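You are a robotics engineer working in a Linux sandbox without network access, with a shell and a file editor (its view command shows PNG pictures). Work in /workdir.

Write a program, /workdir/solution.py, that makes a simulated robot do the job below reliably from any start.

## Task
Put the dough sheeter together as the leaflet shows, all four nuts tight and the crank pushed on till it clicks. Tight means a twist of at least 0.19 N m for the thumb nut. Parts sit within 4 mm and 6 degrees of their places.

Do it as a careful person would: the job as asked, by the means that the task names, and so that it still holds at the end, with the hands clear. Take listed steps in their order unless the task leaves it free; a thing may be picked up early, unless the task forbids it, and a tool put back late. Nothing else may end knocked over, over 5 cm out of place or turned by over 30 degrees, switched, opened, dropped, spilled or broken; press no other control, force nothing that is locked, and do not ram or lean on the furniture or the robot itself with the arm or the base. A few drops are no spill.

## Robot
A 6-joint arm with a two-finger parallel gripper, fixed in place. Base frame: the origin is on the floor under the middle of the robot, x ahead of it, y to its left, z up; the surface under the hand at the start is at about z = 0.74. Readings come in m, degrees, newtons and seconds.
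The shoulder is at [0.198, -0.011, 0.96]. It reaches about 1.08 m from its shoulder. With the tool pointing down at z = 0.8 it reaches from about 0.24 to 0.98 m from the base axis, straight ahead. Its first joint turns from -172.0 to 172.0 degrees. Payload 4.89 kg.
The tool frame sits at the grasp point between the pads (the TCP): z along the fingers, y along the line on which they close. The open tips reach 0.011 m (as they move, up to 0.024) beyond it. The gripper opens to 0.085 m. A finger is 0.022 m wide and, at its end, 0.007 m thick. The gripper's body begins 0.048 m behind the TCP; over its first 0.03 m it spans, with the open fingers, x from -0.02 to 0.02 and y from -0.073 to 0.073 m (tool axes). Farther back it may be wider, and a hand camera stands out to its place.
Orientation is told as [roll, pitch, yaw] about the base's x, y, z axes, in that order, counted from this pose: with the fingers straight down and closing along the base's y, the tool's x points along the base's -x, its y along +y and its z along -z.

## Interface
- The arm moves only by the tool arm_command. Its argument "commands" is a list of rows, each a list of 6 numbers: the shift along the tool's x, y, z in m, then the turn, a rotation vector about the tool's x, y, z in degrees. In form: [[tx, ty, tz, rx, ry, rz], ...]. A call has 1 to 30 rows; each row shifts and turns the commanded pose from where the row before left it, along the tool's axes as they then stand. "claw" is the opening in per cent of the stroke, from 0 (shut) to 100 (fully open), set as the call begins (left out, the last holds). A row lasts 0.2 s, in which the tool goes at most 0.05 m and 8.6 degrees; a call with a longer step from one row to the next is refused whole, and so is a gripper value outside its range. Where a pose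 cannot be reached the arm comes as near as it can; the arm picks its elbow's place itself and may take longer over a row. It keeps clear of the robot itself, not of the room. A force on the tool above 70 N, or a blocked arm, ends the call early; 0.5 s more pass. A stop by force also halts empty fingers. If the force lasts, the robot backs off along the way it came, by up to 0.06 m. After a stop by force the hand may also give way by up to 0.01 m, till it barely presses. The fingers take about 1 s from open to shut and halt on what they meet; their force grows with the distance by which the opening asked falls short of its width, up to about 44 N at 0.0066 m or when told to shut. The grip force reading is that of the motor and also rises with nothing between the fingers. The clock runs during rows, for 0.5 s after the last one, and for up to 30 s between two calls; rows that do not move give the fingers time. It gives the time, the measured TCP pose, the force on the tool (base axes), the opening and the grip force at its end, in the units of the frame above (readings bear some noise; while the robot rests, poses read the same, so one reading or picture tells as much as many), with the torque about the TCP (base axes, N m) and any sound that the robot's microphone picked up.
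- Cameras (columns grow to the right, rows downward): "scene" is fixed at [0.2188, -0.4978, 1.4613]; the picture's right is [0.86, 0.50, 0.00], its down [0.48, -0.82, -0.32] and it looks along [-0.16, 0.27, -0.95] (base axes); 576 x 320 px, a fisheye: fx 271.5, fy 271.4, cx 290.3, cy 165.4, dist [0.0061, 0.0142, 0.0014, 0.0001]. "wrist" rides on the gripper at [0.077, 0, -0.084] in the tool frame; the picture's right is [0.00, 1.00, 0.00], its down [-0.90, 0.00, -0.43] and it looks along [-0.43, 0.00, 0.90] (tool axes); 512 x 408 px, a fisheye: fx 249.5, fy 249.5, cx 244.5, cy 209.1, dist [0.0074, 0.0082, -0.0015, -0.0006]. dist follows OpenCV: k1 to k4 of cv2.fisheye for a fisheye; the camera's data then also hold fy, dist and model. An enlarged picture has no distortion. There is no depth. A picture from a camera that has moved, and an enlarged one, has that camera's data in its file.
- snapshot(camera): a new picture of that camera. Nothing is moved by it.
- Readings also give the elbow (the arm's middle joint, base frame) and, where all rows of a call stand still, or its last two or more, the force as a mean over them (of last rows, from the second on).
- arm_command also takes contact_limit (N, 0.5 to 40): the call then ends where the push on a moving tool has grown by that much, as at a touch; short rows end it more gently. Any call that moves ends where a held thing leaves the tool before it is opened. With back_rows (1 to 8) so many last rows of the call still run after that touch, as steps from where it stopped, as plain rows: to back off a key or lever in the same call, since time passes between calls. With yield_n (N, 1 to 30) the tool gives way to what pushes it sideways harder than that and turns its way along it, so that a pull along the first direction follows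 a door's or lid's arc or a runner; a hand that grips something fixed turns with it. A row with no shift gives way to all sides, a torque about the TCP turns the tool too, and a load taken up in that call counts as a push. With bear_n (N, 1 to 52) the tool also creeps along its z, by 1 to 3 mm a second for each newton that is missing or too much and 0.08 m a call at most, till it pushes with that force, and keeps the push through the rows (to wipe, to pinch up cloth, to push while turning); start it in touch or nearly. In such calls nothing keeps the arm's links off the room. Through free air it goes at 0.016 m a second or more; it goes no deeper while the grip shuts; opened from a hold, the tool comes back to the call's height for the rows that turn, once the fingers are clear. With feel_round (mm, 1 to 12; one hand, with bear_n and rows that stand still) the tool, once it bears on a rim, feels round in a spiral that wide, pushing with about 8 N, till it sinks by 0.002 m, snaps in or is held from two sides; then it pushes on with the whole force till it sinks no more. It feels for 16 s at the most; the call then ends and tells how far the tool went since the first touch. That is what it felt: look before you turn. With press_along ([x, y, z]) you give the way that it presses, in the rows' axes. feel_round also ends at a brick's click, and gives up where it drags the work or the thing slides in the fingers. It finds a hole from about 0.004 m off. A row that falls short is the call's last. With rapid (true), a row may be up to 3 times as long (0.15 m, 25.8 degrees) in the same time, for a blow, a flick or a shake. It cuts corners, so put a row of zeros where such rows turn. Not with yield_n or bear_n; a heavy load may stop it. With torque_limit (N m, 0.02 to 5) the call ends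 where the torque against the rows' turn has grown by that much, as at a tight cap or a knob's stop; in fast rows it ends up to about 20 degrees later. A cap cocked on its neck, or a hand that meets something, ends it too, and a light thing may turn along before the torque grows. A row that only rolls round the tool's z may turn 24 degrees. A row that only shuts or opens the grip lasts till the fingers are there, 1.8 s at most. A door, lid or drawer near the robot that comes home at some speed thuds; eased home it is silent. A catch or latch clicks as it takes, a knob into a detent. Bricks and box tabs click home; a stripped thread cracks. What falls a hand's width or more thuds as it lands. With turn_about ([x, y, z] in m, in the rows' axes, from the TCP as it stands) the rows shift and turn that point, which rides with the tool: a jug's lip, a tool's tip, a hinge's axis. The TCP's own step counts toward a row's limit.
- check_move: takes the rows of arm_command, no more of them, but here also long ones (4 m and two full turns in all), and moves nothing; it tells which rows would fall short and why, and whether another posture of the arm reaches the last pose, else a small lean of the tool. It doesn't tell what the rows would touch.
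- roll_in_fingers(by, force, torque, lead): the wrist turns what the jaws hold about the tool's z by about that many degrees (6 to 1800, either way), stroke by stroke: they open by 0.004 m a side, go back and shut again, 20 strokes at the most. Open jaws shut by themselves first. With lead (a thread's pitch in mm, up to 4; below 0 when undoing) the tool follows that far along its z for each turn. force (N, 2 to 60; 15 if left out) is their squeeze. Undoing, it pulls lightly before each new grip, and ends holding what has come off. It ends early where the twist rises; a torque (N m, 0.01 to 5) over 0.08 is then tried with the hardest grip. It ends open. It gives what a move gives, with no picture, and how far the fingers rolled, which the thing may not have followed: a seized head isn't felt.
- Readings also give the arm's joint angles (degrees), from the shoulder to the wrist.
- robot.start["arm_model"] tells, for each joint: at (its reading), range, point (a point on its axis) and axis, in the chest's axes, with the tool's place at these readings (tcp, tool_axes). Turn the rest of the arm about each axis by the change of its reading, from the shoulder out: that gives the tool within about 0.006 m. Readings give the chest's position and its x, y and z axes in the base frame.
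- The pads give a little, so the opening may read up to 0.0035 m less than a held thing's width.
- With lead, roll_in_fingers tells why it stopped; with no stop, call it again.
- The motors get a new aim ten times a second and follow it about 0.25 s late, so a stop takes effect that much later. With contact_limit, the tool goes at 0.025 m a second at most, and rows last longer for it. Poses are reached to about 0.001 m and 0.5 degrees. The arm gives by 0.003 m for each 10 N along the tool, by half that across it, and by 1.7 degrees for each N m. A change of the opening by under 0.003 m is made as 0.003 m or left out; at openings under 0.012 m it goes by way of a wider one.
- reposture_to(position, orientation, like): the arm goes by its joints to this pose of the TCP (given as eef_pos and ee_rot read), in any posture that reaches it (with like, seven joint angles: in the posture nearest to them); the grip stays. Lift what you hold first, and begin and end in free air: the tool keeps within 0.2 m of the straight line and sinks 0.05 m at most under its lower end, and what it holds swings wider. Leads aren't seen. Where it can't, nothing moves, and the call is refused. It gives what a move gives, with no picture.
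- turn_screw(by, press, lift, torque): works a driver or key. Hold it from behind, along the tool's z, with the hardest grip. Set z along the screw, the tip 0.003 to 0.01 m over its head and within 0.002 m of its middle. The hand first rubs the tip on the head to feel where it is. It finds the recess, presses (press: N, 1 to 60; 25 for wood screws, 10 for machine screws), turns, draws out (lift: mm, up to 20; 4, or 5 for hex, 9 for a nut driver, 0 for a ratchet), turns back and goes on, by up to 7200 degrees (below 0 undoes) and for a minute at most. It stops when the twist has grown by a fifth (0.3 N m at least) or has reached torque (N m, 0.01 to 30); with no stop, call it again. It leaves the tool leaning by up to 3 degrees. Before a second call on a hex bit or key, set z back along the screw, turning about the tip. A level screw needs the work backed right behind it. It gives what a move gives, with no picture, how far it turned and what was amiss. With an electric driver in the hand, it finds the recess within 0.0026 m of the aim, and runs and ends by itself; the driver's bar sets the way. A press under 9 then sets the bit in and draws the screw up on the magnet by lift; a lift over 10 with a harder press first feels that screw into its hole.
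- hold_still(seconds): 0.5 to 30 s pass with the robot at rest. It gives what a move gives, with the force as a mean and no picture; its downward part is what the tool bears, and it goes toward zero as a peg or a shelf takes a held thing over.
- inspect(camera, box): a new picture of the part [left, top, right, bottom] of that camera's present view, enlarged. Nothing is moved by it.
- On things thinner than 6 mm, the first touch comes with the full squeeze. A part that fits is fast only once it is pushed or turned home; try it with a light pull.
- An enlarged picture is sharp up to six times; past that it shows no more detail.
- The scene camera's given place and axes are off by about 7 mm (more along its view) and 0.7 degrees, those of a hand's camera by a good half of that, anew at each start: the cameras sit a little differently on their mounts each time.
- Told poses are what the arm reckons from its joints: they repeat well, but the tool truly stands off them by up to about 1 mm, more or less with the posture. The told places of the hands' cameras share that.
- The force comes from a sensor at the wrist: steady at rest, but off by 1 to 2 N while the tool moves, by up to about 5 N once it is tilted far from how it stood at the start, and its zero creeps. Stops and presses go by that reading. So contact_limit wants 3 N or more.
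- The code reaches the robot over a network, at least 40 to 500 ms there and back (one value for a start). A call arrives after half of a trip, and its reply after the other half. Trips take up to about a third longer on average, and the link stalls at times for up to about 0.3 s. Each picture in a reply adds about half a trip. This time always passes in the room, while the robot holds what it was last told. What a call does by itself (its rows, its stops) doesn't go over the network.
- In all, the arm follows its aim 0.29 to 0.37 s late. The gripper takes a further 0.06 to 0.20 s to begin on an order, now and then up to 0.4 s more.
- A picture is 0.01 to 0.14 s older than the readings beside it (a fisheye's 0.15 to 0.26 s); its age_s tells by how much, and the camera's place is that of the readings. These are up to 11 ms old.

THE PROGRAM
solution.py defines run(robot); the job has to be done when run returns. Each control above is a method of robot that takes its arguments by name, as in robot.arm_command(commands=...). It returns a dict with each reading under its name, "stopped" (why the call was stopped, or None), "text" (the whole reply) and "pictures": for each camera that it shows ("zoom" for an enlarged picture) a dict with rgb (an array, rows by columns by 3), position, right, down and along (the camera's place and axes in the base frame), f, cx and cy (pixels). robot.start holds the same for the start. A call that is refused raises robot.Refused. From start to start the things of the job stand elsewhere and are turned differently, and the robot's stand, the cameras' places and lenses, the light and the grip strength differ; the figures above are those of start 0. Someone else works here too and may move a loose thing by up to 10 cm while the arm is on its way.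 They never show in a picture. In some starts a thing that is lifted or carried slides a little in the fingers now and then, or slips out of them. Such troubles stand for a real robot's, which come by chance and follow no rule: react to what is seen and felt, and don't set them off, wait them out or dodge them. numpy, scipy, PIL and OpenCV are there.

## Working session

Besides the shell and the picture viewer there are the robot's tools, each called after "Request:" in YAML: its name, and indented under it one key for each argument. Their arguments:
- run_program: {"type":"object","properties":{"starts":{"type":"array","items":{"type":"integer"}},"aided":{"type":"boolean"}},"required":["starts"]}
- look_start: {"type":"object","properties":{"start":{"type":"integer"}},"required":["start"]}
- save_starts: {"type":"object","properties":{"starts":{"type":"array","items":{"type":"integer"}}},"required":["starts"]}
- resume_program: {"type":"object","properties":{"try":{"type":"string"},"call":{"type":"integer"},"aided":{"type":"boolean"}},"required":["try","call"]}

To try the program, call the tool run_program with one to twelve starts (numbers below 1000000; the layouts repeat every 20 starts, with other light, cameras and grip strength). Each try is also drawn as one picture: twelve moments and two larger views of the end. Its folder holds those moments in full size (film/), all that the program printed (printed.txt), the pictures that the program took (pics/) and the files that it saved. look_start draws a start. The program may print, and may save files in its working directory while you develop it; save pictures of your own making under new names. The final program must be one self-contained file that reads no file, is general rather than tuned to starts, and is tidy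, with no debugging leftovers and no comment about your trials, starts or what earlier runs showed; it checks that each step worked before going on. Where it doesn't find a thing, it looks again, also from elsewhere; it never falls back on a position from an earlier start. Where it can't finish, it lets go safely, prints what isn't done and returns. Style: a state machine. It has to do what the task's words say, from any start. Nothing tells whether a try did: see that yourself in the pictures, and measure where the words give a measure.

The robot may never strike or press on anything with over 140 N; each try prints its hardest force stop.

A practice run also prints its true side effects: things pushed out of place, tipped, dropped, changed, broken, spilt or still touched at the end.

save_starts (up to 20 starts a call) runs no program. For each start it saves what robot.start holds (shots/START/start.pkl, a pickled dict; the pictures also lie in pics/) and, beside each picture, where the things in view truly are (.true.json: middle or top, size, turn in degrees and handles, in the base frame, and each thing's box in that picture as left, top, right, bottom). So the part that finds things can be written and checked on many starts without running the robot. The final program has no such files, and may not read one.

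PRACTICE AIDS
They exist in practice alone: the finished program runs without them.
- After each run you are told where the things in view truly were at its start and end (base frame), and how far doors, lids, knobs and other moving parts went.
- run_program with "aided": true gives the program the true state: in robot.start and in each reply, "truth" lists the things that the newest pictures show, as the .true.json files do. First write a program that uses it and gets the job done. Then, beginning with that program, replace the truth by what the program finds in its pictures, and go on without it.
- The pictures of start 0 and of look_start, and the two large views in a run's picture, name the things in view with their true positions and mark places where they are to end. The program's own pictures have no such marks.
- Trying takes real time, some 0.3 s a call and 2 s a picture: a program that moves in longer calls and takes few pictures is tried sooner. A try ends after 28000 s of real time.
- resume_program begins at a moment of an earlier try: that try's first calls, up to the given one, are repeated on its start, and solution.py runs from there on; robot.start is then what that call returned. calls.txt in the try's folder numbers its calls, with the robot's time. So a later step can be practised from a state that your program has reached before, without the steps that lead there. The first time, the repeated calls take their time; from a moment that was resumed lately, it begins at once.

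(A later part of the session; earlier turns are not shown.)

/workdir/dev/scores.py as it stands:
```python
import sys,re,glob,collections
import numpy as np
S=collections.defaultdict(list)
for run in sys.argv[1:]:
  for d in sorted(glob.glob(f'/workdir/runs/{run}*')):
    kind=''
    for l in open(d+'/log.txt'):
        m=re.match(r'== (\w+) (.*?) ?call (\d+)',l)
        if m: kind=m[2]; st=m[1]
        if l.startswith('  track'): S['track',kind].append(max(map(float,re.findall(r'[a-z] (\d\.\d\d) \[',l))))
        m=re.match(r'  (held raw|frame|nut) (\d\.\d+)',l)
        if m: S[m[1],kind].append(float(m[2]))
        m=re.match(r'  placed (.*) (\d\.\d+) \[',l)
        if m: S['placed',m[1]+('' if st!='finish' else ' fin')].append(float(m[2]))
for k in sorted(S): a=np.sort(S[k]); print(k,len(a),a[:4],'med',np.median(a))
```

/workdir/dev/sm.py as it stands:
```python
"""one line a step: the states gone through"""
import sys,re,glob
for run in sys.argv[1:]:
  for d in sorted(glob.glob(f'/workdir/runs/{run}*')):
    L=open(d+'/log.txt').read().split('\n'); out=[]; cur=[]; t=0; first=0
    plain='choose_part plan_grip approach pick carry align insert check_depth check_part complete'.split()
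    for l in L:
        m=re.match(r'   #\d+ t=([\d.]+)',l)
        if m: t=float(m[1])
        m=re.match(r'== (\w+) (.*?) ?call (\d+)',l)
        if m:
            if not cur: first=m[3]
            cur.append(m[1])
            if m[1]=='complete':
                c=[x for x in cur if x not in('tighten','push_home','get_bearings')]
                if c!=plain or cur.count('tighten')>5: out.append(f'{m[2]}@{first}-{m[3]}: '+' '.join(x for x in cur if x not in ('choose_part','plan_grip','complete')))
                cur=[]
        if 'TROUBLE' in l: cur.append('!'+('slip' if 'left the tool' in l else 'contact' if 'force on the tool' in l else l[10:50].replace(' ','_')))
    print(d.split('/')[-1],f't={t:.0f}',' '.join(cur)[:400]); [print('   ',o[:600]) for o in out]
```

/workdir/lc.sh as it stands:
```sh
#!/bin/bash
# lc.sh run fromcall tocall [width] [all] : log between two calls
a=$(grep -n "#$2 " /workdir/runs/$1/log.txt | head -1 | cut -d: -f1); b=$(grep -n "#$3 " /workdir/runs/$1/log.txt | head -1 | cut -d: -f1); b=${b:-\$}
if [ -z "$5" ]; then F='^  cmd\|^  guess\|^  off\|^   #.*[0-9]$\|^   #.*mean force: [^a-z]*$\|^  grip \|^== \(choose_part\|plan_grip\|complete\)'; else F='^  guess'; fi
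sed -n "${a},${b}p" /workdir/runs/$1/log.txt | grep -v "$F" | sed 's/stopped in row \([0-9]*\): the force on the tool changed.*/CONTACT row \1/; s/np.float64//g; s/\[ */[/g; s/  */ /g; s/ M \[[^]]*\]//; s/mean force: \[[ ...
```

Request:
run_program:
  starts: [40,42,43,45,46,48,51,52,53,54,56,58]

```text
start 40: the program ran to its end; ended at 1454 s after 464 calls; force stops 0; side effects: none; picture: runs/029_start40/film.png
truly, at the start (base frame, m): sheeter frame middle [0.435, -0.435, 0.811], turned -135.0 degrees; short bearing block middle [0.428, -0.219, 0.752], turned -39.0 degrees; tall bearing block middle [0.493, -0.039, 0.763], turned -130.0 degrees; clamp bar middle [0.74, -0.402, 0.751], turned 49.0 degrees; short bearing block middle [0.24, -0.409, 0.752], turned -55.0 degrees; tall bearing block middle [0.291, -0.813, 0.763], turned 27.0 degrees; clamp bar middle [0.375, -0.247, 0.751], turned 63.0 degrees; white roller middle [0.59, -0.154, 0.771], turned -49.0 degrees; blue roller middle [0.53, -0.095, 0.771], turned -49.0 degrees; green dough table middle [0.671, -0.22, 0.753], turned 39.0 degrees; white dough table middle [0.278, -0.607, 0.753], turned -141.0 degrees; finger guard middle [0.072, -0.566, 0.756], turned 55.0 degrees; thumb nut middle [0.581, -0.326, 0.749], turned -2.0 degrees; thumb nut middle [0.693, -0.34, 0.749], turned -17.0 degrees; thumb nut middle [0.518, -0.555, 0.749], turned -140.0 degrees; thumb nut middle [0.262, -0.471, 0.749], turned 44.0 degrees
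truly, at the end (base frame, m): sheeter frame middle [0.435, -0.435, 0.811], turned -135.0 degrees; short bearing block middle [0.49, -0.38, 0.797], turned 45.0 degrees; tall bearing block middle [0.379, -0.49, 0.833], turned -135.0 degrees; clamp bar middle [0.38, -0.491, 0.868], turned -135.0 degrees; short bearing block middle [0.38, -0.49, 0.797], turned -135.0 degrees; tall bearing block middle [0.49, -0.379, 0.833], turned 45.0 degrees; clamp bar middle [0.491, -0.38, 0.868], turned 45.0 degrees; white roller middle [0.438, -0.432, 0.802], turned -45.0 degrees; blue roller middle [0.433, -0.436, 0.849], turned 135.0 degrees; green dough table middle [0.483, -0.483, 0.831], turned 45.0 degrees; white dough table middle [0.387, -0.387, 0.831], turned -135.0 degrees; finger guard middle [0.435, -0.435, 0.885], turned 45.0 degrees; thumb nut middle [0.51, -0.4, 0.878], turned -32.0 degrees; thumb nut middle [0.4, -0.511, 0.878], turned -43.0 degrees; thumb nut middle [0.469, -0.359, 0.878], turned -122.0 degrees; thumb nut middle [0.359, -0.47, 0.878], turned 102.0 degrees
Setback: the short block was not gripped
The dough sheeter is put together.

start 42: the program ran to its end; ended at 1468 s after 488 calls; force stops 0; side effects: none; picture: runs/029_start42/film.png
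truly, at the start (base frame, m): sheeter frame middle [0.611, -0.574, 0.811], turned -46.0 degrees; short bearing block middle [0.573, -0.328, 0.752], turned -116.0 degrees; tall bearing block middle [0.642, -0.401, 0.763], turned -152.0 degrees; clamp bar middle [0.704, -0.465, 0.751], turned -139.0 degrees; short bearing block middle [0.227, -0.53, 0.752], turned 161.0 degrees; tall bearing block middle [0.396, -0.511, 0.763], turned -10.0 degrees; clamp bar middle [0.412, -0.88, 0.751], turned -56.0 degrees; white roller middle [0.735, -0.185, 0.771], turned -40.0 degrees; blue roller middle [0.667, -0.136, 0.771], turned -40.0 degrees; green dough table middle [0.841, -0.257, 0.753], turned 49.0 degrees; white dough table middle [0.297, -0.733, 0.753], turned 53.0 degrees; finger guard middle [0.13, -0.707, 0.756], turned 55.0 degrees; thumb nut middle [0.418, -0.4, 0.749], turned -139.0 degrees; thumb nut middle [0.738, -0.406, 0.749], turned -155.0 degrees; thumb nut middle [0.341, -0.42, 0.749], turned -66.0 degrees; thumb nut middle [0.39, -0.6, 0.749], turned 14.0 degrees
truly, at the end (base frame, m): sheeter frame middle [0.611, -0.573, 0.811], turned -46.0 degrees; tall bearing block middle [0.557, -0.517, 0.833], turned 134.0 degrees; clamp bar middle [0.557, -0.517, 0.868], turned 134.0 degrees; clamp bar middle [0.665, -0.629, 0.868], turned -46.0 degrees; white roller middle [0.608, -0.57, 0.802], turned 44.0 degrees; blue roller middle [0.613, -0.574, 0.849], turned -136.0 degrees; green dough table middle [0.661, -0.526, 0.831], turned 134.0 degrees; white dough table middle [0.563, -0.621, 0.831], turned -46.0 degrees; finger guard middle [0.611, -0.574, 0.885], turned 134.0 degrees; thumb nut middle [0.537, -0.537, 0.878], turned 143.0 degrees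; thumb nut middle [0.579, -0.497, 0.878], turned 104.0 degrees; thumb nut middle [0.686, -0.61, 0.878], turned -149.0 degrees; thumb nut middle [0.644, -0.65, 0.878], turned -77.0 degrees; sheeter crank middle [0.712, -0.662, 0.819], turned 43.0 degrees; sheeter leaflet middle [0.702, -0.819, 0.873], turned -139.0 degrees
Setback: the arm was stopped: stopped in row 6: the held thing left the tool; the commanded pose is now the measured one
The dough sheeter is put together.

start 43: the program ran to its end; ended at 1377 s after 460 calls; force stops 0; side effects: none; picture: runs/029_start43/film.png
truly, at the start (base frame, m): sheeter frame middle [0.514, -0.413, 0.811], turned -128.0 degrees; short bearing block middle [0.476, -0.226, 0.752], turned -69.0 degrees; tall bearing block middle [0.781, -0.362, 0.763], turned -119.0 degrees; clamp bar middle [0.686, -0.334, 0.751], turned -166.0 degrees; short bearing block middle [0.221, -0.386, 0.752], turned 139.0 degrees; tall bearing block middle [0.352, -0.501, 0.763], turned 23.0 degrees; clamp bar middle [0.473, -0.671, 0.751], turned -170.0 degrees; white roller middle [0.702, -0.087, 0.771], turned -46.0 degrees; blue roller middle [0.638, -0.032, 0.771], turned -46.0 degrees; green dough table middle [0.899, -0.242, 0.753], turned -60.0 degrees; white dough table middle [0.257, -0.71, 0.753], turned -68.0 degrees; finger guard middle [0.161, -0.535, 0.756], turned -150.0 degrees; thumb nut middle [0.733, -0.428, 0.749], turned -133.0 degrees; thumb nut middle [0.777, -0.287, 0.749], turned -37.0 degrees; thumb nut middle [0.569, -0.554, 0.749], turned 37.0 degrees; thumb nut middle [0.64, -0.542, 0.749], turned -146.0 degrees
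truly, at the end (base frame, m): sheeter frame middle [0.514, -0.413, 0.811], turned -128.0 degrees; tall bearing block middle [0.563, -0.352, 0.833], turned -128.0 degrees; clamp bar middle [0.562, -0.352, 0.868], turned -128.0 degrees; short bearing block middle [0.466, -0.474, 0.797], turned -128.0 degrees; tall bearing block middle [0.466, -0.474, 0.833], turned 52.0 degrees; clamp bar middle [0.466, -0.474, 0.868], turned 52.0 degrees; white roller middle [0.517, -0.409, 0.802], turned -38.0 degrees; blue roller middle [0.513, -0.414, 0.849], turned 142.0 degrees; green dough table middle [0.567, -0.455, 0.831], turned 52.0 degrees; white dough table middle [0.461, -0.371, 0.831], turned -128.0 degrees; finger guard middle [0.514, -0.413, 0.885], turned -128.0 degrees; thumb nut middle [0.586, -0.37, 0.878], turned -137.0 degrees; thumb nut middle [0.489, -0.492, 0.878], turned -74.0 degrees; thumb nut middle [0.443, -0.456, 0.878], turned 61.0 degrees; thumb nut middle [0.54, -0.334, 0.878], turned -156.0 degrees; sheeter crank middle [0.431, -0.518, 0.816], turned -37.0 degrees
Setback: the arm was stopped: stopped in row 19: the held thing left the tool; the commanded pose is now the measured one
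The dough sheeter is put together.

start 45: the program ran to its end; ended at 1572 s after 486 calls; force stops 0; side effects: none; picture: runs/029_start45/film.png
truly, at the start (base frame, m): sheeter frame middle [0.463, -0.546, 0.811], turned -139.0 degrees; short bearing block middle [0.579, -0.454, 0.752], turned 9.0 degrees; tall bearing block middle [0.638, -0.52, 0.763], turned 104.0 degrees; clamp bar middle [0.413, -0.324, 0.751], turned 18.0 degrees; short bearing block middle [0.273, -0.521, 0.752], turned 87.0 degrees; tall bearing block middle [0.275, -0.655, 0.763], turned -72.0 degrees; clamp bar middle [0.396, -0.68, 0.751], turned -129.0 degrees; white roller middle [0.684, -0.193, 0.771], turned -31.0 degrees; blue roller middle [0.609, -0.156, 0.771], turned -31.0 degrees; green dough table middle [0.803, -0.28, 0.753], turned 62.0 degrees; white dough table middle [0.249, -0.855, 0.753], turned 66.0 degrees; finger guard middle [0.157, -0.649, 0.756], turned 38.0 degrees; thumb nut middle [0.567, -0.35, 0.749], turned 121.0 degrees; thumb nut middle [0.504, -0.28, 0.749], turned -92.0 degrees; thumb nut middle [0.489, -0.734, 0.749], turned -70.0 degrees; thumb nut middle [0.294, -0.714, 0.749], turned -8.0 degrees
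truly, at the end (base frame, m): sheeter frame middle [0.463, -0.546, 0.811], turned -139.0 degrees; short bearing block middle [0.523, -0.494, 0.797], turned 41.0 degrees; tall bearing block middle [0.522, -0.494, 0.833], turned 41.0 degrees; clamp bar middle [0.523, -0.495, 0.868], turned -139.0 degrees; short bearing block middle [0.405, -0.597, 0.797], turned 41.0 degrees; tall bearing block middle [0.405, -0.597, 0.833], turned 41.0 degrees; clamp bar middle [0.405, -0.597, 0.868], turned -139.0 degrees; white roller middle [0.467, -0.544, 0.802], turned -49.0 degrees; blue roller middle [0.462, -0.547, 0.849], turned 131.0 degrees; green dough table middle [0.508, -0.597, 0.831], turned 41.0 degrees; white dough table middle [0.419, -0.495, 0.831], turned -139.0 degrees; finger guard middle [0.463, -0.546, 0.885], turned 41.0 degrees; thumb nut middle [0.541, -0.516, 0.878], turned 106.0 degrees; thumb nut middle [0.503, -0.473, 0.878], turned -120.0 degrees; thumb nut middle [0.424, -0.619, 0.878], turned -63.0 degrees; thumb nut middle [0.386, -0.575, 0.878], turned 24.0 degrees
The dough sheeter is put together.

start 46: the program ran to its end; ended at 1442 s after 459 calls; force stops 0; side effects: none; picture: runs/029_start46/film.png
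truly, at the start (base frame, m): sheeter frame middle [0.415, -0.449, 0.811], turned -132.0 degrees; short bearing block middle [0.405, -0.194, 0.752], turned -141.0 degrees; tall bearing block middle [0.63, -0.4, 0.763], turned 130.0 degrees; clamp bar middle [0.546, -0.319, 0.751], turned -68.0 degrees; short bearing block middle [0.464, -0.234, 0.752], turned -64.0 degrees; tall bearing block middle [0.238, -0.513, 0.763], turned 123.0 degrees; clamp bar middle [0.399, -0.67, 0.751], turned 157.0 degrees; white roller middle [0.617, -0.1, 0.771], turned -43.0 degrees; blue roller middle [0.551, -0.048, 0.771], turned -43.0 degrees; green dough table middle [0.781, -0.283, 0.753], turned -80.0 degrees; white dough table middle [0.307, -0.744, 0.753], turned 128.0 degrees; finger guard middle [0.026, -0.689, 0.756], turned 90.0 degrees; thumb nut middle [0.558, -0.506, 0.749], turned -34.0 degrees; thumb nut middle [0.657, -0.329, 0.749], turned 141.0 degrees; thumb nut middle [0.225, -0.596, 0.749], turned -143.0 degrees; thumb nut middle [0.22, -0.429, 0.749], turned 102.0 degrees
truly, at the end (base frame, m): sheeter frame middle [0.415, -0.449, 0.811], turned -132.0 degrees; short bearing block middle [0.363, -0.506, 0.797], turned -132.0 degrees; tall bearing block middle [0.468, -0.39, 0.833], turned 48.0 degrees; clamp bar middle [0.468, -0.391, 0.868], turned -132.0 degrees; short bearing block middle [0.468, -0.391, 0.797], turned -132.0 degrees; tall bearing block middle [0.363, -0.506, 0.833], turned -132.0 degrees; clamp bar middle [0.363, -0.506, 0.868], turned 48.0 degrees; white roller middle [0.418, -0.445, 0.802], turned -42.0 degrees; blue roller middle [0.413, -0.45, 0.849], turned 138.0 degrees; green dough table middle [0.466, -0.494, 0.831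], turned 48.0 degrees; white dough table middle [0.366, -0.403, 0.831], turned -132.0 degrees; finger guard middle [0.416, -0.448, 0.885], turned 47.0 degrees; thumb nut middle [0.489, -0.411, 0.878], turned -4.0 degrees; thumb nut middle [0.447, -0.371, 0.878], turned 129.0 degrees; thumb nut middle [0.384, -0.526, 0.878], turned -118.0 degrees; thumb nut middle [0.341, -0.486, 0.878], turned 152.0 degrees
The dough sheeter is put together.

start 48: the program ran to its end; ended at 1483 s after 482 calls; force stops 0; side effects: none; picture: runs/029_start48/film.png
truly, at the start (base frame, m): sheeter frame middle [0.612, -0.47, 0.811], turned -135.0 degrees; short bearing block middle [0.571, -0.191, 0.752], turned 84.0 degrees; tall bearing block middle [0.553, -0.316, 0.763], turned -144.0 degrees; clamp bar middle [0.667, -0.281, 0.751], turned -170.0 degrees; short bearing block middle [0.442, -0.428, 0.752], turned -172.0 degrees; tall bearing block middle [0.62, -0.651, 0.763], turned -5.0 degrees; clamp bar middle [0.341, -0.429, 0.751], turned 7.0 degrees; white roller middle [0.784, -0.133, 0.771], turned -45.0 degrees; blue roller middle [0.719, -0.079, 0.771], turned -45.0 degrees; green dough table middle [0.89, -0.321, 0.753], turned 31.0 degrees; white dough table middle [0.403, -0.591, 0.753], turned -167.0 degrees; finger guard middle [0.231, -0.548, 0.756], turned -149.0 degrees; thumb nut middle [0.723, -0.598, 0.749], turned 152.0 degrees; thumb nut middle [0.765, -0.245, 0.749], turned 76.0 degrees; thumb nut middle [0.505, -0.776, 0.749], turned 76.0 degrees; thumb nut middle [0.743, -0.545, 0.749], turned -10.0 degrees
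truly, at the end (base frame, m): sheeter frame middle [0.612, -0.47, 0.811], turned -135.0 degrees; short bearing block middle [0.556, -0.525, 0.797], turned -135.0 degrees; tall bearing block middle [0.667, -0.415, 0.833], turned -135.0 degrees; clamp bar middle [0.667, -0.415, 0.868], turned -134.0 degrees; short bearing block middle [0.667, -0.415, 0.797], turned -135.0 degrees; tall bearing block middle [0.557, -0.526, 0.833], turned 45.0 degrees; clamp bar middle [0.557, -0.526, 0.868], turned -135.0 degrees; white roller middle [0.614, -0.467, 0.802], turned -45.0 degrees; blue roller middle [0.61, -0.472, 0.849], turned 135.0 degrees; green dough table middle [0.659, -0.518, 0.831], turned 45.0 degrees; white dough table middle [0.564, -0.422, 0.831], turned -135.0 degrees; finger guard middle [0.611, -0.471, 0.885], turned -135.0 degrees; thumb nut middle [0.536, -0.505, 0.878], turned 146.0 degrees; thumb nut middle [0.646, -0.395, 0.878], turned 31.0 degrees; thumb nut middle [0.577, -0.546, 0.878], turned 82.0 degrees; thumb nut middle [0.687, -0.436, 0.878], turned -39.0 degrees
Setback: the short block was not gripped
The dough sheeter is put together.

start 51: the program ran to its end; ended at 1611 s after 462 calls; force stops 0; side effects: none; picture: runs/029_start51/film.png
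truly, at the start (base frame, m): sheeter frame middle [0.469, -0.569, 0.811], turned -137.0 degrees; short bearing block middle [0.558, -0.288, 0.752], turned -53.0 degrees; tall bearing block middle [0.358, -0.333, 0.763], turned -6.0 degrees; clamp bar middle [0.544, -0.374, 0.751], turned -131.0 degrees; short bearing block middle [0.271, -0.552, 0.752], turned -159.0 degrees; tall bearing block middle [0.395, -0.703, 0.763], turned -27.0 degrees; clamp bar middle [0.375, -0.799, 0.751], turned 155.0 degrees; white roller middle [0.669, -0.192, 0.771], turned -45.0 degrees; blue roller middle [0.605, -0.137, 0.771], turned -45.0 degrees; green dough table middle [0.709, -0.297, 0.753], turned -136.0 degrees; white dough table middle [0.22, -0.747, 0.753], turned -146.0 degrees; finger guard middle [0.073, -0.692, 0.756], turned -157.0 degrees; thumb nut middle [0.4, -0.44, 0.749], turned -140.0 degrees; thumb nut middle [0.8, -0.391, 0.749], turned -142.0 degrees; thumb nut middle [0.186, -0.575, 0.749], turned 96.0 degrees; thumb nut middle [0.302, -0.882, 0.749], turned 3.0 degrees
truly, at the end (base frame, m): sheeter frame middle [0.469, -0.569, 0.811], turned -137.0 degrees; short bearing block middle [0.526, -0.516, 0.797], turned -137.0 degrees; tall bearing block middle [0.413, -0.623, 0.833], turned 43.0 degrees; clamp bar middle [0.527, -0.516, 0.868], turned -137.0 degrees; short bearing block middle [0.412, -0.623, 0.797], turned -136.0 degrees; tall bearing block middle [0.526, -0.515, 0.833], turned -137.0 degrees; clamp bar middle [0.413, -0.623, 0.868], turned 43.0 degrees; white roller middle [0.472, -0.567, 0.802], turned -47.0 degrees; blue roller middle [0.468, -0.57, 0.849], turned 133.0 degrees; green dough table middle [0.516, -0.619, 0.831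], turned 43.0 degrees; white dough table middle [0.423, -0.52, 0.831], turned -137.0 degrees; finger guard middle [0.469, -0.57, 0.885], turned -137.0 degrees; thumb nut middle [0.506, -0.495, 0.878], turned -158.0 degrees; thumb nut middle [0.393, -0.601, 0.878], turned 131.0 degrees; thumb nut middle [0.432, -0.644, 0.878], turned 34.0 degrees; sheeter crank middle [0.372, -0.661, 0.816], turned -45.0 degrees
Setback: the short block was not gripped
The dough sheeter is put together.

start 52: the program ran to its end; ended at 1668 s after 502 calls; force stops 0; side effects: none; picture: runs/029_start52/film.png
truly, at the start (base frame, m): sheeter frame middle [0.383, -0.435, 0.811], turned -135.0 degrees; short bearing block middle [0.339, -0.248, 0.752], turned -156.0 degrees; tall bearing block middle [0.521, -0.36, 0.763], turned -50.0 degrees; clamp bar middle [0.6, -0.383, 0.751], turned -2.0 degrees; short bearing block middle [0.117, -0.528, 0.752], turned 100.0 degrees; tall bearing block middle [0.201, -0.401, 0.763], turned -32.0 degrees; clamp bar middle [0.201, -0.49, 0.751], turned -153.0 degrees; white roller middle [0.55, -0.094, 0.771], turned -35.0 degrees; blue roller middle [0.478, -0.051, 0.771], turned -35.0 degrees; green dough table middle [0.692, -0.192, 0.753], turned -38.0 degrees; white dough table middle [0.243, -0.694, 0.753], turned -79.0 degrees; finger guard middle [-0.011, -0.522, 0.756], turned -128.0 degrees; thumb nut middle [0.578, -0.228, 0.749], turned 19.0 degrees; thumb nut middle [0.479, -0.258, 0.749], turned 92.0 degrees; thumb nut middle [0.404, -0.605, 0.749], turned 74.0 degrees; thumb nut middle [0.07, -0.695, 0.749], turned -124.0 degrees
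truly, at the end (base frame, m): sheeter frame middle [0.383, -0.435, 0.811], turned -135.0 degrees; short bearing block middle [0.438, -0.38, 0.797], turned -135.0 degrees; tall bearing block middle [0.439, -0.379, 0.833], turned 45.0 degrees; clamp bar middle [0.439, -0.379, 0.868], turned -135.0 degrees; short bearing block middle [0.328, -0.49, 0.797], turned -135.0 degrees; tall bearing block middle [0.328, -0.489, 0.833], turned 45.0 degrees; clamp bar middle [0.328, -0.489, 0.868], turned 45.0 degrees; white roller middle [0.387, -0.432, 0.802], turned -45.0 degrees; blue roller middle [0.382, -0.436, 0.849], turned 135.0 degrees; green dough table middle [0.431, -0.483, 0.831], turned 45.0 degrees; white dough table middle [0.336, -0.386, 0.831], turned -135.0 degrees; finger guard middle [0.383, -0.434, 0.885], turned -135.0 degrees; thumb nut middle [0.418, -0.359, 0.878], turned 0.0 degrees; thumb nut middle [0.459, -0.4, 0.878], turned 75.0 degrees; thumb nut middle [0.307, -0.469, 0.878], turned 101.0 degrees; thumb nut middle [0.348, -0.51, 0.878], turned -91.0 degrees
Setback: the arm was stopped: stopped in row 13: the held thing left the tool; the commanded pose is now the measured one
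The dough sheeter is put together.

start 53: the program ran to its end; ended at 1336 s after 458 calls; force stops 0; side effects: none; picture: runs/029_start53/film.png
truly, at the start (base frame, m): sheeter frame middle [0.474, -0.382, 0.811], turned -136.0 degrees; short bearing block middle [0.323, -0.295, 0.752], turned 111.0 degrees; tall bearing block middle [0.546, -0.254, 0.763], turned 19.0 degrees; clamp bar middle [0.648, -0.428, 0.751], turned -179.0 degrees; short bearing block middle [0.275, -0.359, 0.752], turned -110.0 degrees; tall bearing block middle [0.544, -0.511, 0.763], turned -114.0 degrees; clamp bar middle [0.449, -0.634, 0.751], turned 142.0 degrees; white roller middle [0.705, -0.03, 0.771], turned -28.0 degrees; blue roller middle [0.627, 0.003, 0.771], turned -28.0 degrees; green dough table middle [0.824, -0.177, 0.753], turned -134.0 degrees; white dough table middle [0.226, -0.551, 0.753], turned 44.0 degrees; finger guard middle [0.171, -0.442, 0.756], turned -127.0 degrees; thumb nut middle [0.471, -0.19, 0.749], turned -65.0 degrees; thumb nut middle [0.677, -0.303, 0.749], turned -142.0 degrees; thumb nut middle [0.312, -0.45, 0.749], turned 70.0 degrees; thumb nut middle [0.342, -0.591, 0.749], turned 180.0 degrees
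truly, at the end (base frame, m): sheeter frame middle [0.474, -0.382, 0.811], turned -136.0 degrees; short bearing block middle [0.529, -0.327, 0.797], turned 45.0 degrees; tall bearing block middle [0.529, -0.327, 0.833], turned 45.0 degrees; clamp bar middle [0.529, -0.327, 0.868], turned 44.0 degrees; short bearing block middle [0.418, -0.437, 0.797], turned -135.0 degrees; tall bearing block middle [0.418, -0.436, 0.833], turned -136.0 degrees; clamp bar middle [0.419, -0.436, 0.868], turned 44.0 degrees; white roller middle [0.476, -0.379, 0.802], turned -46.0 degrees; blue roller middle [0.472, -0.383, 0.849], turned 135.0 degrees; green dough table middle [0.522, -0.431, 0.831], turned 44.0 degrees; white dough table middle [0.426, -0.334, 0.831], turned -135.0 degrees; finger guard middle [0.474, -0.382, 0.885], turned -136.0 degrees; thumb nut middle [0.509, -0.307, 0.878], turned -87.0 degrees; thumb nut middle [0.55, -0.348, 0.878], turned -162.0 degrees; thumb nut middle [0.398, -0.416, 0.878], turned 95.0 degrees; thumb nut middle [0.438, -0.457, 0.878], turned 178.0 degrees
The dough sheeter is put together.

start 54: the program ran to its end; ended at 1720 s after 656 calls; force stops 0; side effects: none; picture: runs/029_start54/film.png
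truly, at the start (base frame, m): sheeter frame middle [0.413, -0.465, 0.811], turned 55.0 degrees; short bearing block middle [0.103, -0.39, 0.752], turned 129.0 degrees; tall bearing block middle [0.388, -0.26, 0.763], turned 130.0 degrees; clamp bar middle [0.311, -0.271, 0.751], turned 143.0 degrees; short bearing block middle [0.08, -0.443, 0.752], turned -32.0 degrees; tall bearing block middle [0.261, -0.684, 0.763], turned -24.0 degrees; clamp bar middle [0.187, -0.48, 0.751], turned -21.0 degrees; white roller middle [0.494, -0.15, 0.771], turned -46.0 degrees; blue roller middle [0.43, -0.095, 0.771], turned -46.0 degrees; green dough table middle [0.774, -0.262, 0.753], turned 13.0 degrees; white dough table middle [0.125, -0.646, 0.753], turned -115.0 degrees; finger guard middle [-0.017, -0.546, 0.756], turned -168.0 degrees; thumb nut middle [0.625, -0.381, 0.749], turned 27.0 degrees; thumb nut middle [0.616, -0.293, 0.749], turned -62.0 degrees; thumb nut middle [0.291, -0.61, 0.749], turned 121.0 degrees; thumb nut middle [0.345, -0.702, 0.749], turned -163.0 degrees
truly, at the end (base frame, m): sheeter frame middle [0.413, -0.465, 0.811], turned 55.0 degrees; tall bearing block middle [0.459, -0.402, 0.833], turned -125.0 degrees; clamp bar middle [0.459, -0.402, 0.868], turned 55.0 degrees; short bearing block middle [0.458, -0.402, 0.797], turned 55.0 degrees; tall bearing block middle [0.368, -0.529, 0.833], turned 55.0 degrees; clamp bar middle [0.368, -0.529, 0.868], turned -126.0 degrees; white roller middle [0.41, -0.469, 0.802], turned 145.0 degrees; blue roller middle [0.414, -0.464, 0.849], turned -35.0 degrees; green dough table middle [0.358, -0.426, 0.831], turned -125.0 degrees; white dough table middle [0.468, -0.505, 0.831], turned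 55.0 degrees; finger guard middle [0.413, -0.466, 0.885], turned -125.0 degrees; thumb nut middle [0.482, -0.418, 0.878], turned 132.0 degrees; thumb nut middle [0.435, -0.385, 0.878], turned -66.0 degrees; thumb nut middle [0.344, -0.512, 0.878], turned 168.0 degrees; thumb nut middle [0.392, -0.545, 0.878], turned -148.0 degrees; sheeter crank middle [0.492, -0.357, 0.816], turned -36.0 degrees
Setback: the arm was stopped: stopped in row 5: the held thing left the tool; the commanded pose is now the measured one
Setback: the arm was stopped: stopped in row 6: the held thing left the tool; the commanded pose is now the measured one
Setback: the arm was stopped: stopped in row 10: the held thing left the tool; the commanded pose is now the measured one
Setback: the arm was stopped: stopped in row 6: the held thing left the tool; the commanded pose is now the measured one
Setback: the arm was stopped: stopped in row 9: the held thing left the tool; the commanded pose is now the measured one
The dough sheeter is put together.

start 56: the program ran to its end; ended at 1297 s after 431 calls; force stops 0; side effects: none; picture: runs/029_start56/film.png
truly, at the start (base frame, m): sheeter frame middle [0.565, -0.405, 0.811], turned -145.0 degrees; short bearing block middle [0.595, -0.204, 0.752], turned -110.0 degrees; tall bearing block middle [0.793, -0.377, 0.763], turned -170.0 degrees; clamp bar middle [0.495, -0.177, 0.751], turned -173.0 degrees; short bearing block middle [0.375, -0.381, 0.752], turned 55.0 degrees; tall bearing block middle [0.475, -0.59, 0.763], turned 34.0 degrees; clamp bar middle [0.373, -0.691, 0.751], turned 149.0 degrees; white roller middle [0.688, -0.097, 0.771], turned -55.0 degrees; blue roller middle [0.634, -0.033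, 0.771], turned -55.0 degrees; green dough table middle [0.892, -0.156, 0.753], turned -103.0 degrees; white dough table middle [0.211, -0.659, 0.753], turned 146.0 degrees; finger guard middle [0.165, -0.463, 0.756], turned 64.0 degrees; thumb nut middle [0.682, -0.494, 0.749], turned 152.0 degrees; thumb nut middle [0.857, -0.306, 0.749], turned 72.0 degrees; thumb nut middle [0.331, -0.446, 0.749], turned 154.0 degrees; thumb nut middle [0.339, -0.538, 0.749], turned 78.0 degrees
truly, at the end (base frame, m): sheeter frame middle [0.565, -0.405, 0.811], turned -145.0 degrees; short bearing block middle [0.628, -0.359, 0.797], turned -144.0 degrees; tall bearing block middle [0.628, -0.359, 0.833], turned -145.0 degrees; clamp bar middle [0.628, -0.36, 0.868], turned -145.0 degrees; short bearing block middle [0.501, -0.451, 0.797], turned 36.0 degrees; tall bearing block middle [0.501, -0.45, 0.833], turned 35.0 degrees; clamp bar middle [0.501, -0.451, 0.868], turned 36.0 degrees; white roller middle [0.568, -0.403, 0.802], turned -54.0 degrees; blue roller middle [0.563, -0.406, 0.849], turned 126.0 degrees; green dough table middle [0.604, -0.46, 0.831], turned 36.0 degrees; white dough table middle [0.526, -0.35, 0.831], turned -144.0 degrees; finger guard middle [0.565, -0.405, 0.885], turned -145.0 degrees; thumb nut middle [0.645, -0.383, 0.878], turned 139.0 degrees; thumb nut middle [0.611, -0.336, 0.878], turned 33.0 degrees; thumb nut middle [0.484, -0.426, 0.878], turned 149.0 degrees; thumb nut middle [0.518, -0.474, 0.878], turned 68.0 degrees
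The dough sheeter is put together.

start 58: the program ran to its end; ended at 1410 s after 431 calls; force stops 0; side effects: none; picture: runs/029_start58/film.png
truly, at the start (base frame, m): sheeter frame middle [0.47, -0.563, 0.811], turned 144.0 degrees; short bearing block middle [0.468, -0.362, 0.752], turned 53.0 degrees; tall bearing block middle [0.653, -0.458, 0.763], turned -22.0 degrees; clamp bar middle [0.59, -0.407, 0.751], turned 12.0 degrees; short bearing block middle [0.205, -0.483, 0.752], turned 94.0 degrees; tall bearing block middle [0.411, -0.812, 0.763], turned 114.0 degrees; clamp bar middle [0.323, -0.625, 0.751], turned -135.0 degrees; white roller middle [0.632, -0.21, 0.771], turned -44.0 degrees; blue roller middle [0.567, -0.156, 0.771], turned -44.0 degrees; green dough table middle [0.845, -0.375, 0.753], turned 114.0 degrees; white dough table middle [0.245, -0.724, 0.753], turned -133.0 degrees; finger guard middle [0.106, -0.644, 0.756], turned -172.0 degrees; thumb nut middle [0.706, -0.396, 0.749], turned 134.0 degrees; thumb nut middle [0.416, -0.338, 0.749], turned -71.0 degrees; thumb nut middle [0.349, -0.781, 0.749], turned 119.0 degrees; thumb nut middle [0.453, -0.747, 0.749], turned -160.0 degrees
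truly, at the end (base frame, m): sheeter frame middle [0.47, -0.563, 0.811], turned 144.0 degrees; clamp bar middle [0.534, -0.61, 0.868], turned -36.0 degrees; short bearing block middle [0.407, -0.517, 0.797], turned 144.0 degrees; tall bearing block middle [0.408, -0.518, 0.833], turned 144.0 degrees; clamp bar middle [0.407, -0.518, 0.868], turned 144.0 degrees; white roller middle [0.474, -0.566, 0.802], turned -126.0 degrees; blue roller middle [0.468, -0.562, 0.849], turned 54.0 degrees; green dough table middle [0.43, -0.619, 0.831], turned -36.0 degrees; white dough table middle [0.51, -0.509, 0.831], turned 144.0 degrees; finger guard middle [0.471, -0.564, 0.885], turned -36.0 degrees; thumb nut middle [0.425, -0.494, 0.878], turned -144.0 degrees; thumb nut middle [0.39, -0.541, 0.878], turned 62.0 degrees; thumb nut middle [0.516, -0.633, 0.878], turned 132.0 degrees; sheeter crank middle [0.362, -0.484, 0.816], turned 53.0 degrees; sheeter leaflet middle [0.662, -0.779, 0.873], turned -131.0 degrees
The dough sheeter is put together.
```

```bash
cd /workdir; ls runs/029_start40 | grep -v "^v[0-9]\|^state" ; for s in 40 48 51; do ./lc.sh 029_start$s 39 80 150 | head -14; echo; done; grep -c "heard: snap" runs/029_*/log.txt | tr '\n' ' '; echo; grep -c "rose to the torque" runs/029_*/log.txt | sed 's/runs.029_//' | tr '\n' ' '; echo; grep -h "rose to the torque" runs/029_start40/log.txt | cut -c1-420 | head -2
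```

```text
calls.txt
film
film.png
log.txt
pics
printed.txt
solution.py
p15 calibrated 0.73 [0.87 -4.69 4.49 -0.02 0.5 -0.16] (434.1 -434.3 739.6 | -135.1 tilt 0.0)
stock 
 leaflet 0.86 (575.7 -603.8 739.6 | -134.2 tilt 0.0) 
 roller rest 0.83 (558.9 -124.8 739.6 | -138.9 tilt 0.0) 
 blue roller 0.84 (530.4 -92.6 770.6 | -139.4 tilt 0.0) 
 white roller 0.86 (585.6 -156.3 770.6 | -139.1 tilt 0.0) 
 finger guard 0.77 (70.9 -565.2 739.6 | 54.2 tilt 0.0) 
 green dough table 0.89 (666.9 -216.7 739.6 | 39.4 tilt 0.0) 
 white dough table 0.86 (279.4 -609.7 739.6 | -140.8 tilt 0.0) 
 crank 0.75 (294.4 -242.5 750.6 | -125.9 tilt 0.0) 
 clamp bar 0.86 (738.3 -401.8 739.6 | 49.1 tilt 0.0) 
 clamp bar 0.86 (374.3 -246.2 739.6 | 63.3 tilt 0.0) 
 tall block 0.70 (289.1 -812.4 739.6 | 27.8 tilt 0.0) 
 short block 0.70 (238.3 -408.9 739.6 | 125.8 tilt 0.0) 

p15 calibrated 0.69 [-0.42 0.22 -4.25 -0.12 -0.2 0.49] (611.6 -470.5 739.2 | -135.0 tilt 0.0)
stock 
 leaflet 0.87 (776.5 -615.2 739.2 | -134.4 tilt 0.0) 
 roller rest 0.72 (751.1 -107.9 739.2 | -134.5 tilt 0.0) 
 blue roller 0.73 (719.8 -78.3 770.2 | -134.6 tilt 0.0) 
 white roller 0.77 (779.2 -137.2 770.2 | -134.3 tilt 0.0) 
 finger guard 0.80 (231.1 -548.4 739.2 | 30.6 tilt 0.0) 
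 green dough table 0.82 (886.4 -318.3 739.2 | 31.1 tilt 0.0) 
 white dough table 0.79 (404.0 -594.9 739.2 | -166.9 tilt 0.0) 
 crank 0.70 (470.9 -284.1 750.2 | -133.0 tilt 0.0) 
 clamp bar 0.72 (340.5 -429.6 739.2 | 7.0 tilt 0.0) 
 clamp bar 0.79 (665.7 -282.2 739.2 | 10.0 tilt 0.0) 
 tall block 0.62 (619.0 -651.4 739.2 | 177.7 tilt 0.0) 
 tall block 0.58 (551.9 -316.7 739.2 | 37.0 tilt 0.0) 

p15 calibrated 0.77 [1.26 4.4 2.13 0.01 -0.37 0.17] (469.1 -569.4 739.1 | -136.8 tilt 0.0)
stock 
 leaflet 0.82 (632.4 -656.7 739.1 | -134.2 tilt 0.0) 
 roller rest 0.78 (637.2 -165.3 739.1 | -135.3 tilt 0.0) 
 blue roller 0.77 (606.7 -135.4 770.1 | -135.4 tilt 0.0) 
 white roller 0.82 (665.6 -195.2 770.1 | -135.2 tilt 0.0) 
 finger guard 0.84 (72.4 -692.2 739.1 | 23.4 tilt 0.0) 
 green dough table 0.86 (710.6 -301.0 739.1 | -136.2 tilt 0.0) 
 white dough table 0.86 (221.5 -750.5 739.1 | -146.3 tilt 0.0) 
 crank 0.73 (291.4 -427.5 750.1 | -105.8 tilt 0.0) 
 clamp bar 0.84 (374.9 -798.8 739.1 | 155.5 tilt 0.0) 
 clamp bar 0.87 (543.3 -374.2 739.1 | 49.2 tilt 0.0) 
 short block 0.64 (557.7 -288.1 739.1 | 126.6 tilt 0.0) 
 tall block 0.65 (394.0 -703.5 739.1 | 156.1 tilt 0.0) 

runs/029_start40/log.txt:1 runs/029_start42/log.txt:1 runs/029_start43/log.txt:1 runs/029_start45/log.txt:1 runs/029_start46/log.txt:1 runs/029_start48/log.txt:1 runs/029_start51/log.txt:1 runs/029_start52/log.txt:1 runs/029_start53/log.txt:1 runs/029_start54/log.txt:1 runs/029_start56/log.txt:1 runs/029_start58/log.txt:1 
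start40/log.txt:4 start42/log.txt:4 start43/log.txt:4 start45/log.txt:4 start46/log.txt:4 start48/log.txt:4 start51/log.txt:4 start52/log.txt:4 start53/log.txt:4 start54/log.txt:4 start56/log.txt:4 start58/log.txt:4 
   #264 t=671.9 [0.5099, -0.3998, 0.9032] [0.1, 0.0, -53.9] F [0.0, -0.5, 0.6] M [0.07, -0.01, 0.02] w 0.0371 0.1 q6 -0.6 mean force: [-0.22, -0.59, 0.51] fingers rolled: 51.0 strokes: 2 stopped: the twist at the wrist rose to the torque asked for
   #300 t=876.3 [0.3586, -0.4688, 0.9028] [0.2, -0.3, -54.5] F [-0.3, -0.8, 0.5] M [0.09, -0.05, 0.02] w 0.0371 0.1 q6 -17.0 mean force: [-0.22, -0.71, 0.61] fingers rolled: 0.0 strokes: 2 stopped: the twist at the wrist rose to the torque asked for
```

View /workdir/runs/029_start54/film.png

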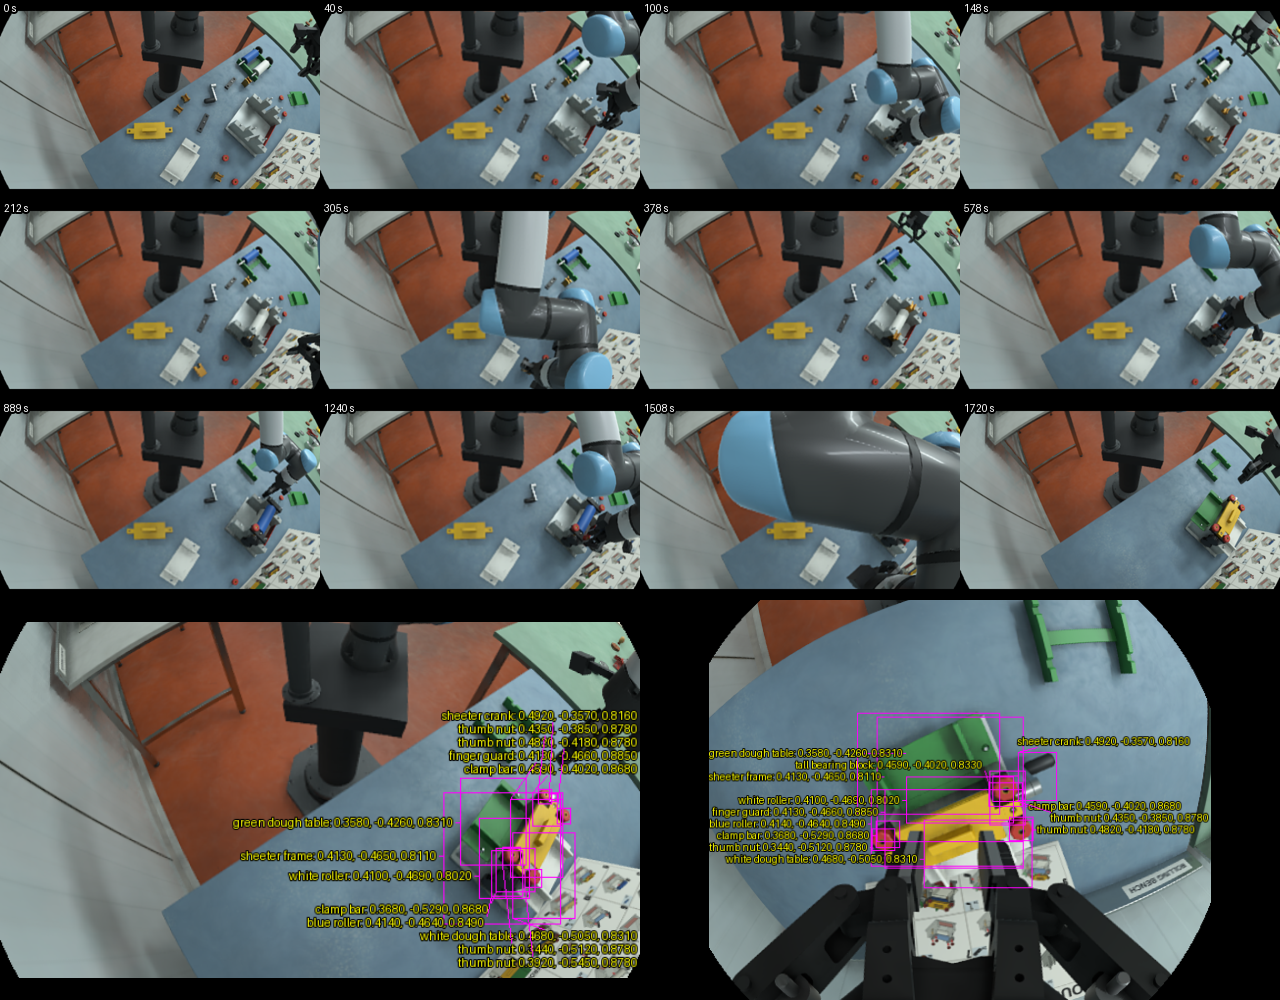

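```bash
cd /workdir && for s in 40 48 51; do grep -B13 "was not gripped" runs/029_start$s/log.txt | grep "track\|gripped\|#.*t=" | cut -c1-150 | tail -6;  grep -A45 "was not gripped" runs/029_start$s/log.txt | grep -A1 "identify" | tail -1; echo; done; python3 dev/sm.py 029 | cut -c1-420; python3 dev/scores.py 029 | tail -30
```

```text
  track short block 0.93 [-0.17 -0.06 -0.17  0.  
   #66 t=128.9 [0.2396, -0.4088, 0.7743] [-0.2, 0.1, -145.3] F [-0.2, 0.1, 0.6] M [-0.01, -0.02, 0.0] w 0.0464 0.1 q6 61.6
   #67 t=131.6 [0.2396, -0.4088, 0.7743] [-0.2, 0.1, -145.3] F [-0.2, 0.0, 0.5] M [-0.01, -0.02, 0.0] w 0.0 27.0 q6 61.6 mean force: [-0.35, -0.04, 0.
  gripped 0.0 [ 0.3  -0.15  0.04  0.2   0.1  -0.03]
   #68 t=133.6 [0.2396, -0.4088, 0.7743] [-0.2, 0.1, -145.3] F [-0.5, -0.1, 0.5] M [0.0, -0.05, 0.0] w 0.0464 0.1 q6 61.6 mean force: [-0.33, -0.04, 0
  TROUBLE the short block was not gripped
    short block 0.72 481 (210.2 -473.5 740.4 | 126.0 tilt 0.1) 

  track short block 0.93 [-0.08  0.04 -0.2   0.  
   #66 t=126.8 [0.5699, -0.191, 0.7741] [0.0, -0.2, -5.8] F [-0.7, -0.2, 0.6] M [0.03, -0.09, 0.02] w 0.0464 0.0 q6 -29.0
   #67 t=129.2 [0.5698, -0.191, 0.7741] [0.0, -0.2, -5.8] F [-0.9, -0.2, 0.8] M [0.02, -0.12, 0.02] w 0.0 26.8 q6 -29.0 mean force: [-0.78, -0.19, 0.7
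  gripped 0.0 [ 0.94  0.03 -0.33  0.   -0.2   0.11]
   #68 t=131.2 [0.5698, -0.191, 0.7741] [0.0, -0.2, -5.8] F [-0.8, -0.3, 0.6] M [0.03, -0.12, 0.01] w 0.0461 0.0 q6 -29.0 mean force: [-0.78, -0.18, 0
  TROUBLE the short block was not gripped
    short block 0.68 416 (611.2 -272.5 739.1 | 82.8 tilt 1.1) 

  track short block 0.92 [ 0.21 -0.04 -0.14  0.  
   #46 t=98.7 [0.5575, -0.288, 0.774] [-0.1, -0.2, 36.7] F [0.6, -0.1, 0.0] M [0.0, 0.09, 0.01] w 0.0464 0.1 q6 -80.4
   #47 t=101.7 [0.5576, -0.2881, 0.7741] [0.2, -0.1, 36.7] F [-0.2, 0.3, 0.0] M [-0.04, -0.03, 0.01] w 0.0 27.3 q6 -80.3 mean force: [-0.07, 0.29, 0.0
  gripped 0.0 [ 0.11 -0.03 -0.23 -0.2  -0.1  -0.12]
   #48 t=104.2 [0.5576, -0.2881, 0.7741] [0.2, -0.1, 36.7] F [-0.3, 0.3, 0.2] M [-0.05, -0.05, 0.01] w 0.0464 0.0 q6 -80.3 mean force: [-0.19, 0.36, 0
  TROUBLE the short block was not gripped
    short block 0.82 640 (493.4 -218.7 740.2 | 119.3 tilt 0.4) 

029_start40 t=1454 finish
    short block@59-110: approach pick !the_short_block_was_not_gripped recover look_around approach pick carry align insert check_depth check_part
    tall block@151-174: approach approach pick carry align insert check_depth check_part
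029_start42 t=1468 finish
    clamp bar@181-229: approach pick set_down look_again approach pick carry align insert check_depth check_part
    green dough table@387-442: approach pick carry !slip recover look_around approach pick carry align insert check_depth check_part
029_start43 t=1377 finish
    green dough table@362-415: approach pick carry !slip recover look_around approach pick carry align insert check_depth check_part
029_start45 t=1571 finish
    short block@0-85: get_bearings approach look_around approach pick carry align insert check_depth check_part
    clamp bar@206-254: approach pick set_down look_again approach pick carry align insert check_depth check_part
029_start46 t=1441 finish
    short block@0-85: get_bearings approach look_around approach pick carry align insert check_depth check_part
029_start48 t=1482 finish
    short block@59-111: approach pick !the_short_block_was_not_gripped recover look_around approach pick carry align insert check_depth check_part
    finger guard@457-479: finish look_around
029_start51 t=1610 finish
    short block@0-90: get_bearings approach pick !the_short_block_was_not_gripped recover look_around approach pick carry align insert check_depth check_part
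029_start52 t=1668 finish
    thumb nut@272-340: approach pick carry !slip recover look_around approach pick carry align insert check_depth feel_round check_depth tighten tighten tighten tighten check_part
    crank@438-486: approach look_around approach pick carry align insert check_depth push_home check_part
029_start53 t=1336 finish
    tall block@120-166: approach look_around approach pick carry align insert check_depth check_part
029_start54 t=1720 finish
    tall block@101-184: approach pick carry !slip recover look_around approach pick set_down !slip recover look_around approach pick carry align insert check_depth check_part
    thumb nut@296-417: approach pick carry !slip recover look_around approach pick set_down look_again approach pick set_down look_again approach pick carry align insert check_depth feel_round check_depth tighten tighten tighten tighten check_part
    white dough table@486-572: approach pick carry !slip recover look_around approach pick carry !slip recover look_around approach pick carry align insert check_depth check_part
029_start56 t=1297 finish
    thumb nut@200-237: approach pick carry align insert check_depth feel_round check_depth tighten tighten tighten tighten check_part
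029_start58 t=1409 finish
    thumb nut@270-307: approach pick carry align insert check_depth feel_round check_depth tighten tighten tighten tighten check_part
('held raw', 'green dough table') 12 [0.74 0.75 0.78 0.8 ] med 0.8200000000000001
('held raw', 'short block') 25 [0.24 0.78 0.79 0.79] med 0.82
('held raw', 'tall block') 24 [0.71 0.72 0.75 0.77] med 0.8
('held raw', 'thumb nut') 54 [0.64 0.65 0.66 0.66] med 0.69
('held raw', 'white dough table') 12 [0.68 0.69 0.7  0.71] med 0.745
('held raw', 'white roller') 12 [0.52 0.58 0.6  0.6 ] med 0.625
('nut', 'thumb nut') 191 [0.55 0.56 0.56 0.56] med 0.62
('placed', 'blue roller') 12 [0.62 0.62 0.65 0.71] med 0.725
('placed', 'clamp bar') 24 [0.88 0.89 0.9  0.91] med 0.93
('placed', 'crank') 12 [0.61 0.64 0.66 0.66] med 0.69
('placed', 'finger guard') 12 [0.74 0.74 0.75 0.76] med 0.775
('placed', 'finger guard fin') 12 [0.64 0.7  0.71 0.79] med 0.805
('placed', 'green dough table') 12 [0.77 0.81 0.82 0.82] med 0.835
('placed', 'green dough table fin') 12 [0.79 0.81 0.83 0.84] med 0.85
('placed', 'short block') 24 [0.83 0.84 0.87 0.88] med 0.945
('placed', 'tall block') 24 [0.9  0.91 0.92 0.93] med 0.95
('placed', 'thumb nut') 48 [0.7  0.7  0.7  0.71] med 0.745
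('placed', 'white dough table') 12 [0.73 0.76 0.78 0.79] med 0.795
('placed', 'white dough table fin') 12 [0.73 0.74 0.75 0.76] med 0.785
('placed', 'white roller') 12 [0.67 0.68 0.69 0.69] med 0.725
('track', 'blue roller') 24 [0.7  0.7  0.71 0.71] med 0.74
('track', 'clamp bar') 52 [0.84 0.85 0.86 0.87] med 0.93
('track', 'crank') 26 [0.39 0.66 0.68 0.68] med 0.73
('track', 'finger guard') 23 [0.66 0.69 0.75 0.76] med 0.8
('track', 'green dough table') 28 [0.69 0.71 0.72 0.73] med 0.795
('track', 'short block') 58 [0.   0.02 0.88 0.9 ] med 0.94
('track', 'tall block') 54 [0.   0.84 0.87 0.88] med 0.92
('track', 'thumb nut') 102 [0.67 0.67 0.67 0.68] med 0.71
('track', 'white dough table') 28 [0.64 0.65 0.66 0.66] med 0.74
('track', 'white roller') 24 [0.71 0.72 0.73 0.73] med 0.75
```

```bash
cd /workdir && ./lc.sh 029_start48 455 490 150 | head -24; grep -l "held raw 0.24" runs/029_*/log.txt; grep -h -B6 -A8 "held raw 0.24" runs/029_*/log.txt | cut -c1-170 | grep -v "cmd\|off"
```

```text
p119  placed crank 0.61 [-1.52 0.82 -0.09 -89.96 -0.18 0.29]
== finish call 457
p120  frame 0.56 [-0.26 0.36 -0.06 0.01 0.17 -0.05]
 placed finger guard 0.71 [0.91 2.06 -2.11 3.05 -0.32 0.25]
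== look_around finger guard call 460
p121 p122 p123  spot [610.05 -472.6 874.15]
p124 p125 p126  identify 47 
 finger guard 0.68 448 (611.5 -471.7 868.9 | -135.0 tilt 0.8) 
 finger guard 0.68 445 (611.5 -471.7 868.9 | 45.0 tilt 0.8) 
 finger guard 0.47 125 (611.5 -471.5 880.7 | 45.0 tilt 178.9)
== finish call 479
p127  frame 0.53 [0.09 0.02 -0.23 0.01 -0.04 0.1 ]
 placed green dough table 0.84 [0.07 0.88 -0.77 -0.04 -0.06 0.23]
 placed white dough table 0.81 [-0.26 -0.48 0.1 0.23 -0.07 0.4 ]
runs/029_start52/log.txt
   #75 t=174.9 [0.3274, -0.4897, 0.8225] [-0.1, 0.5, -45.2] F [-0.6, 0.2, 1.5] M [0.01, -0.12, 0.0] w 0.028 39.1 q6 -29.9 stopped in row 29: the force on the tool changed
== check_depth short block call 75
  at [ 0.62 -1.03  2.92  0.2  -0.01 -0.07] [-0.6  0.2  1.5]
   #76 t=176.4 [0.3274, -0.4897, 0.8225] [-0.1, 0.6, -45.2] F [-0.3, -0.1, 0.4] M [0.01, -0.07, 0.0] w 0.028 38.9 q6 -29.9 mean force: [-0.29, -0.18, 0.34]
  #77 picture 25
  held raw 0.24 [  9.84  -0.31 -12.87   0.1    3.05   0.11]
  held 0.24 [ 6.33 -0.37 -8.    0.1   3.05  0.11]
   #78 t=180.8 [0.3274, -0.4897, 0.8226] [-0.1, 0.6, -45.2] F [-0.2, -0.4, 0.4] M [0.04, -0.03, 0.02] w 0.0352 0.0 q6 -29.9 mean force: [-0.27, -0.21, 0.26]
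== check_part short block call 78
   #79 t=183.4 [0.3276, -0.4892, 0.9355] [-0.1, 0.6, -45.2] F [0.0, -0.2, 0.0] M [0.02, 0.01, 0.0] w 0.0356 0.1 q6 -29.9
   #80 t=184.8 [0.3276, -0.4893, 0.9354] [-0.1, 0.6, -45.2] F [0.0, 0.0, -0.4] M [-0.02, 0.02, 0.0] w 0.0356 0.1 q6 -29.9 mean force: [-0.01, -0.24, -0.2]
```

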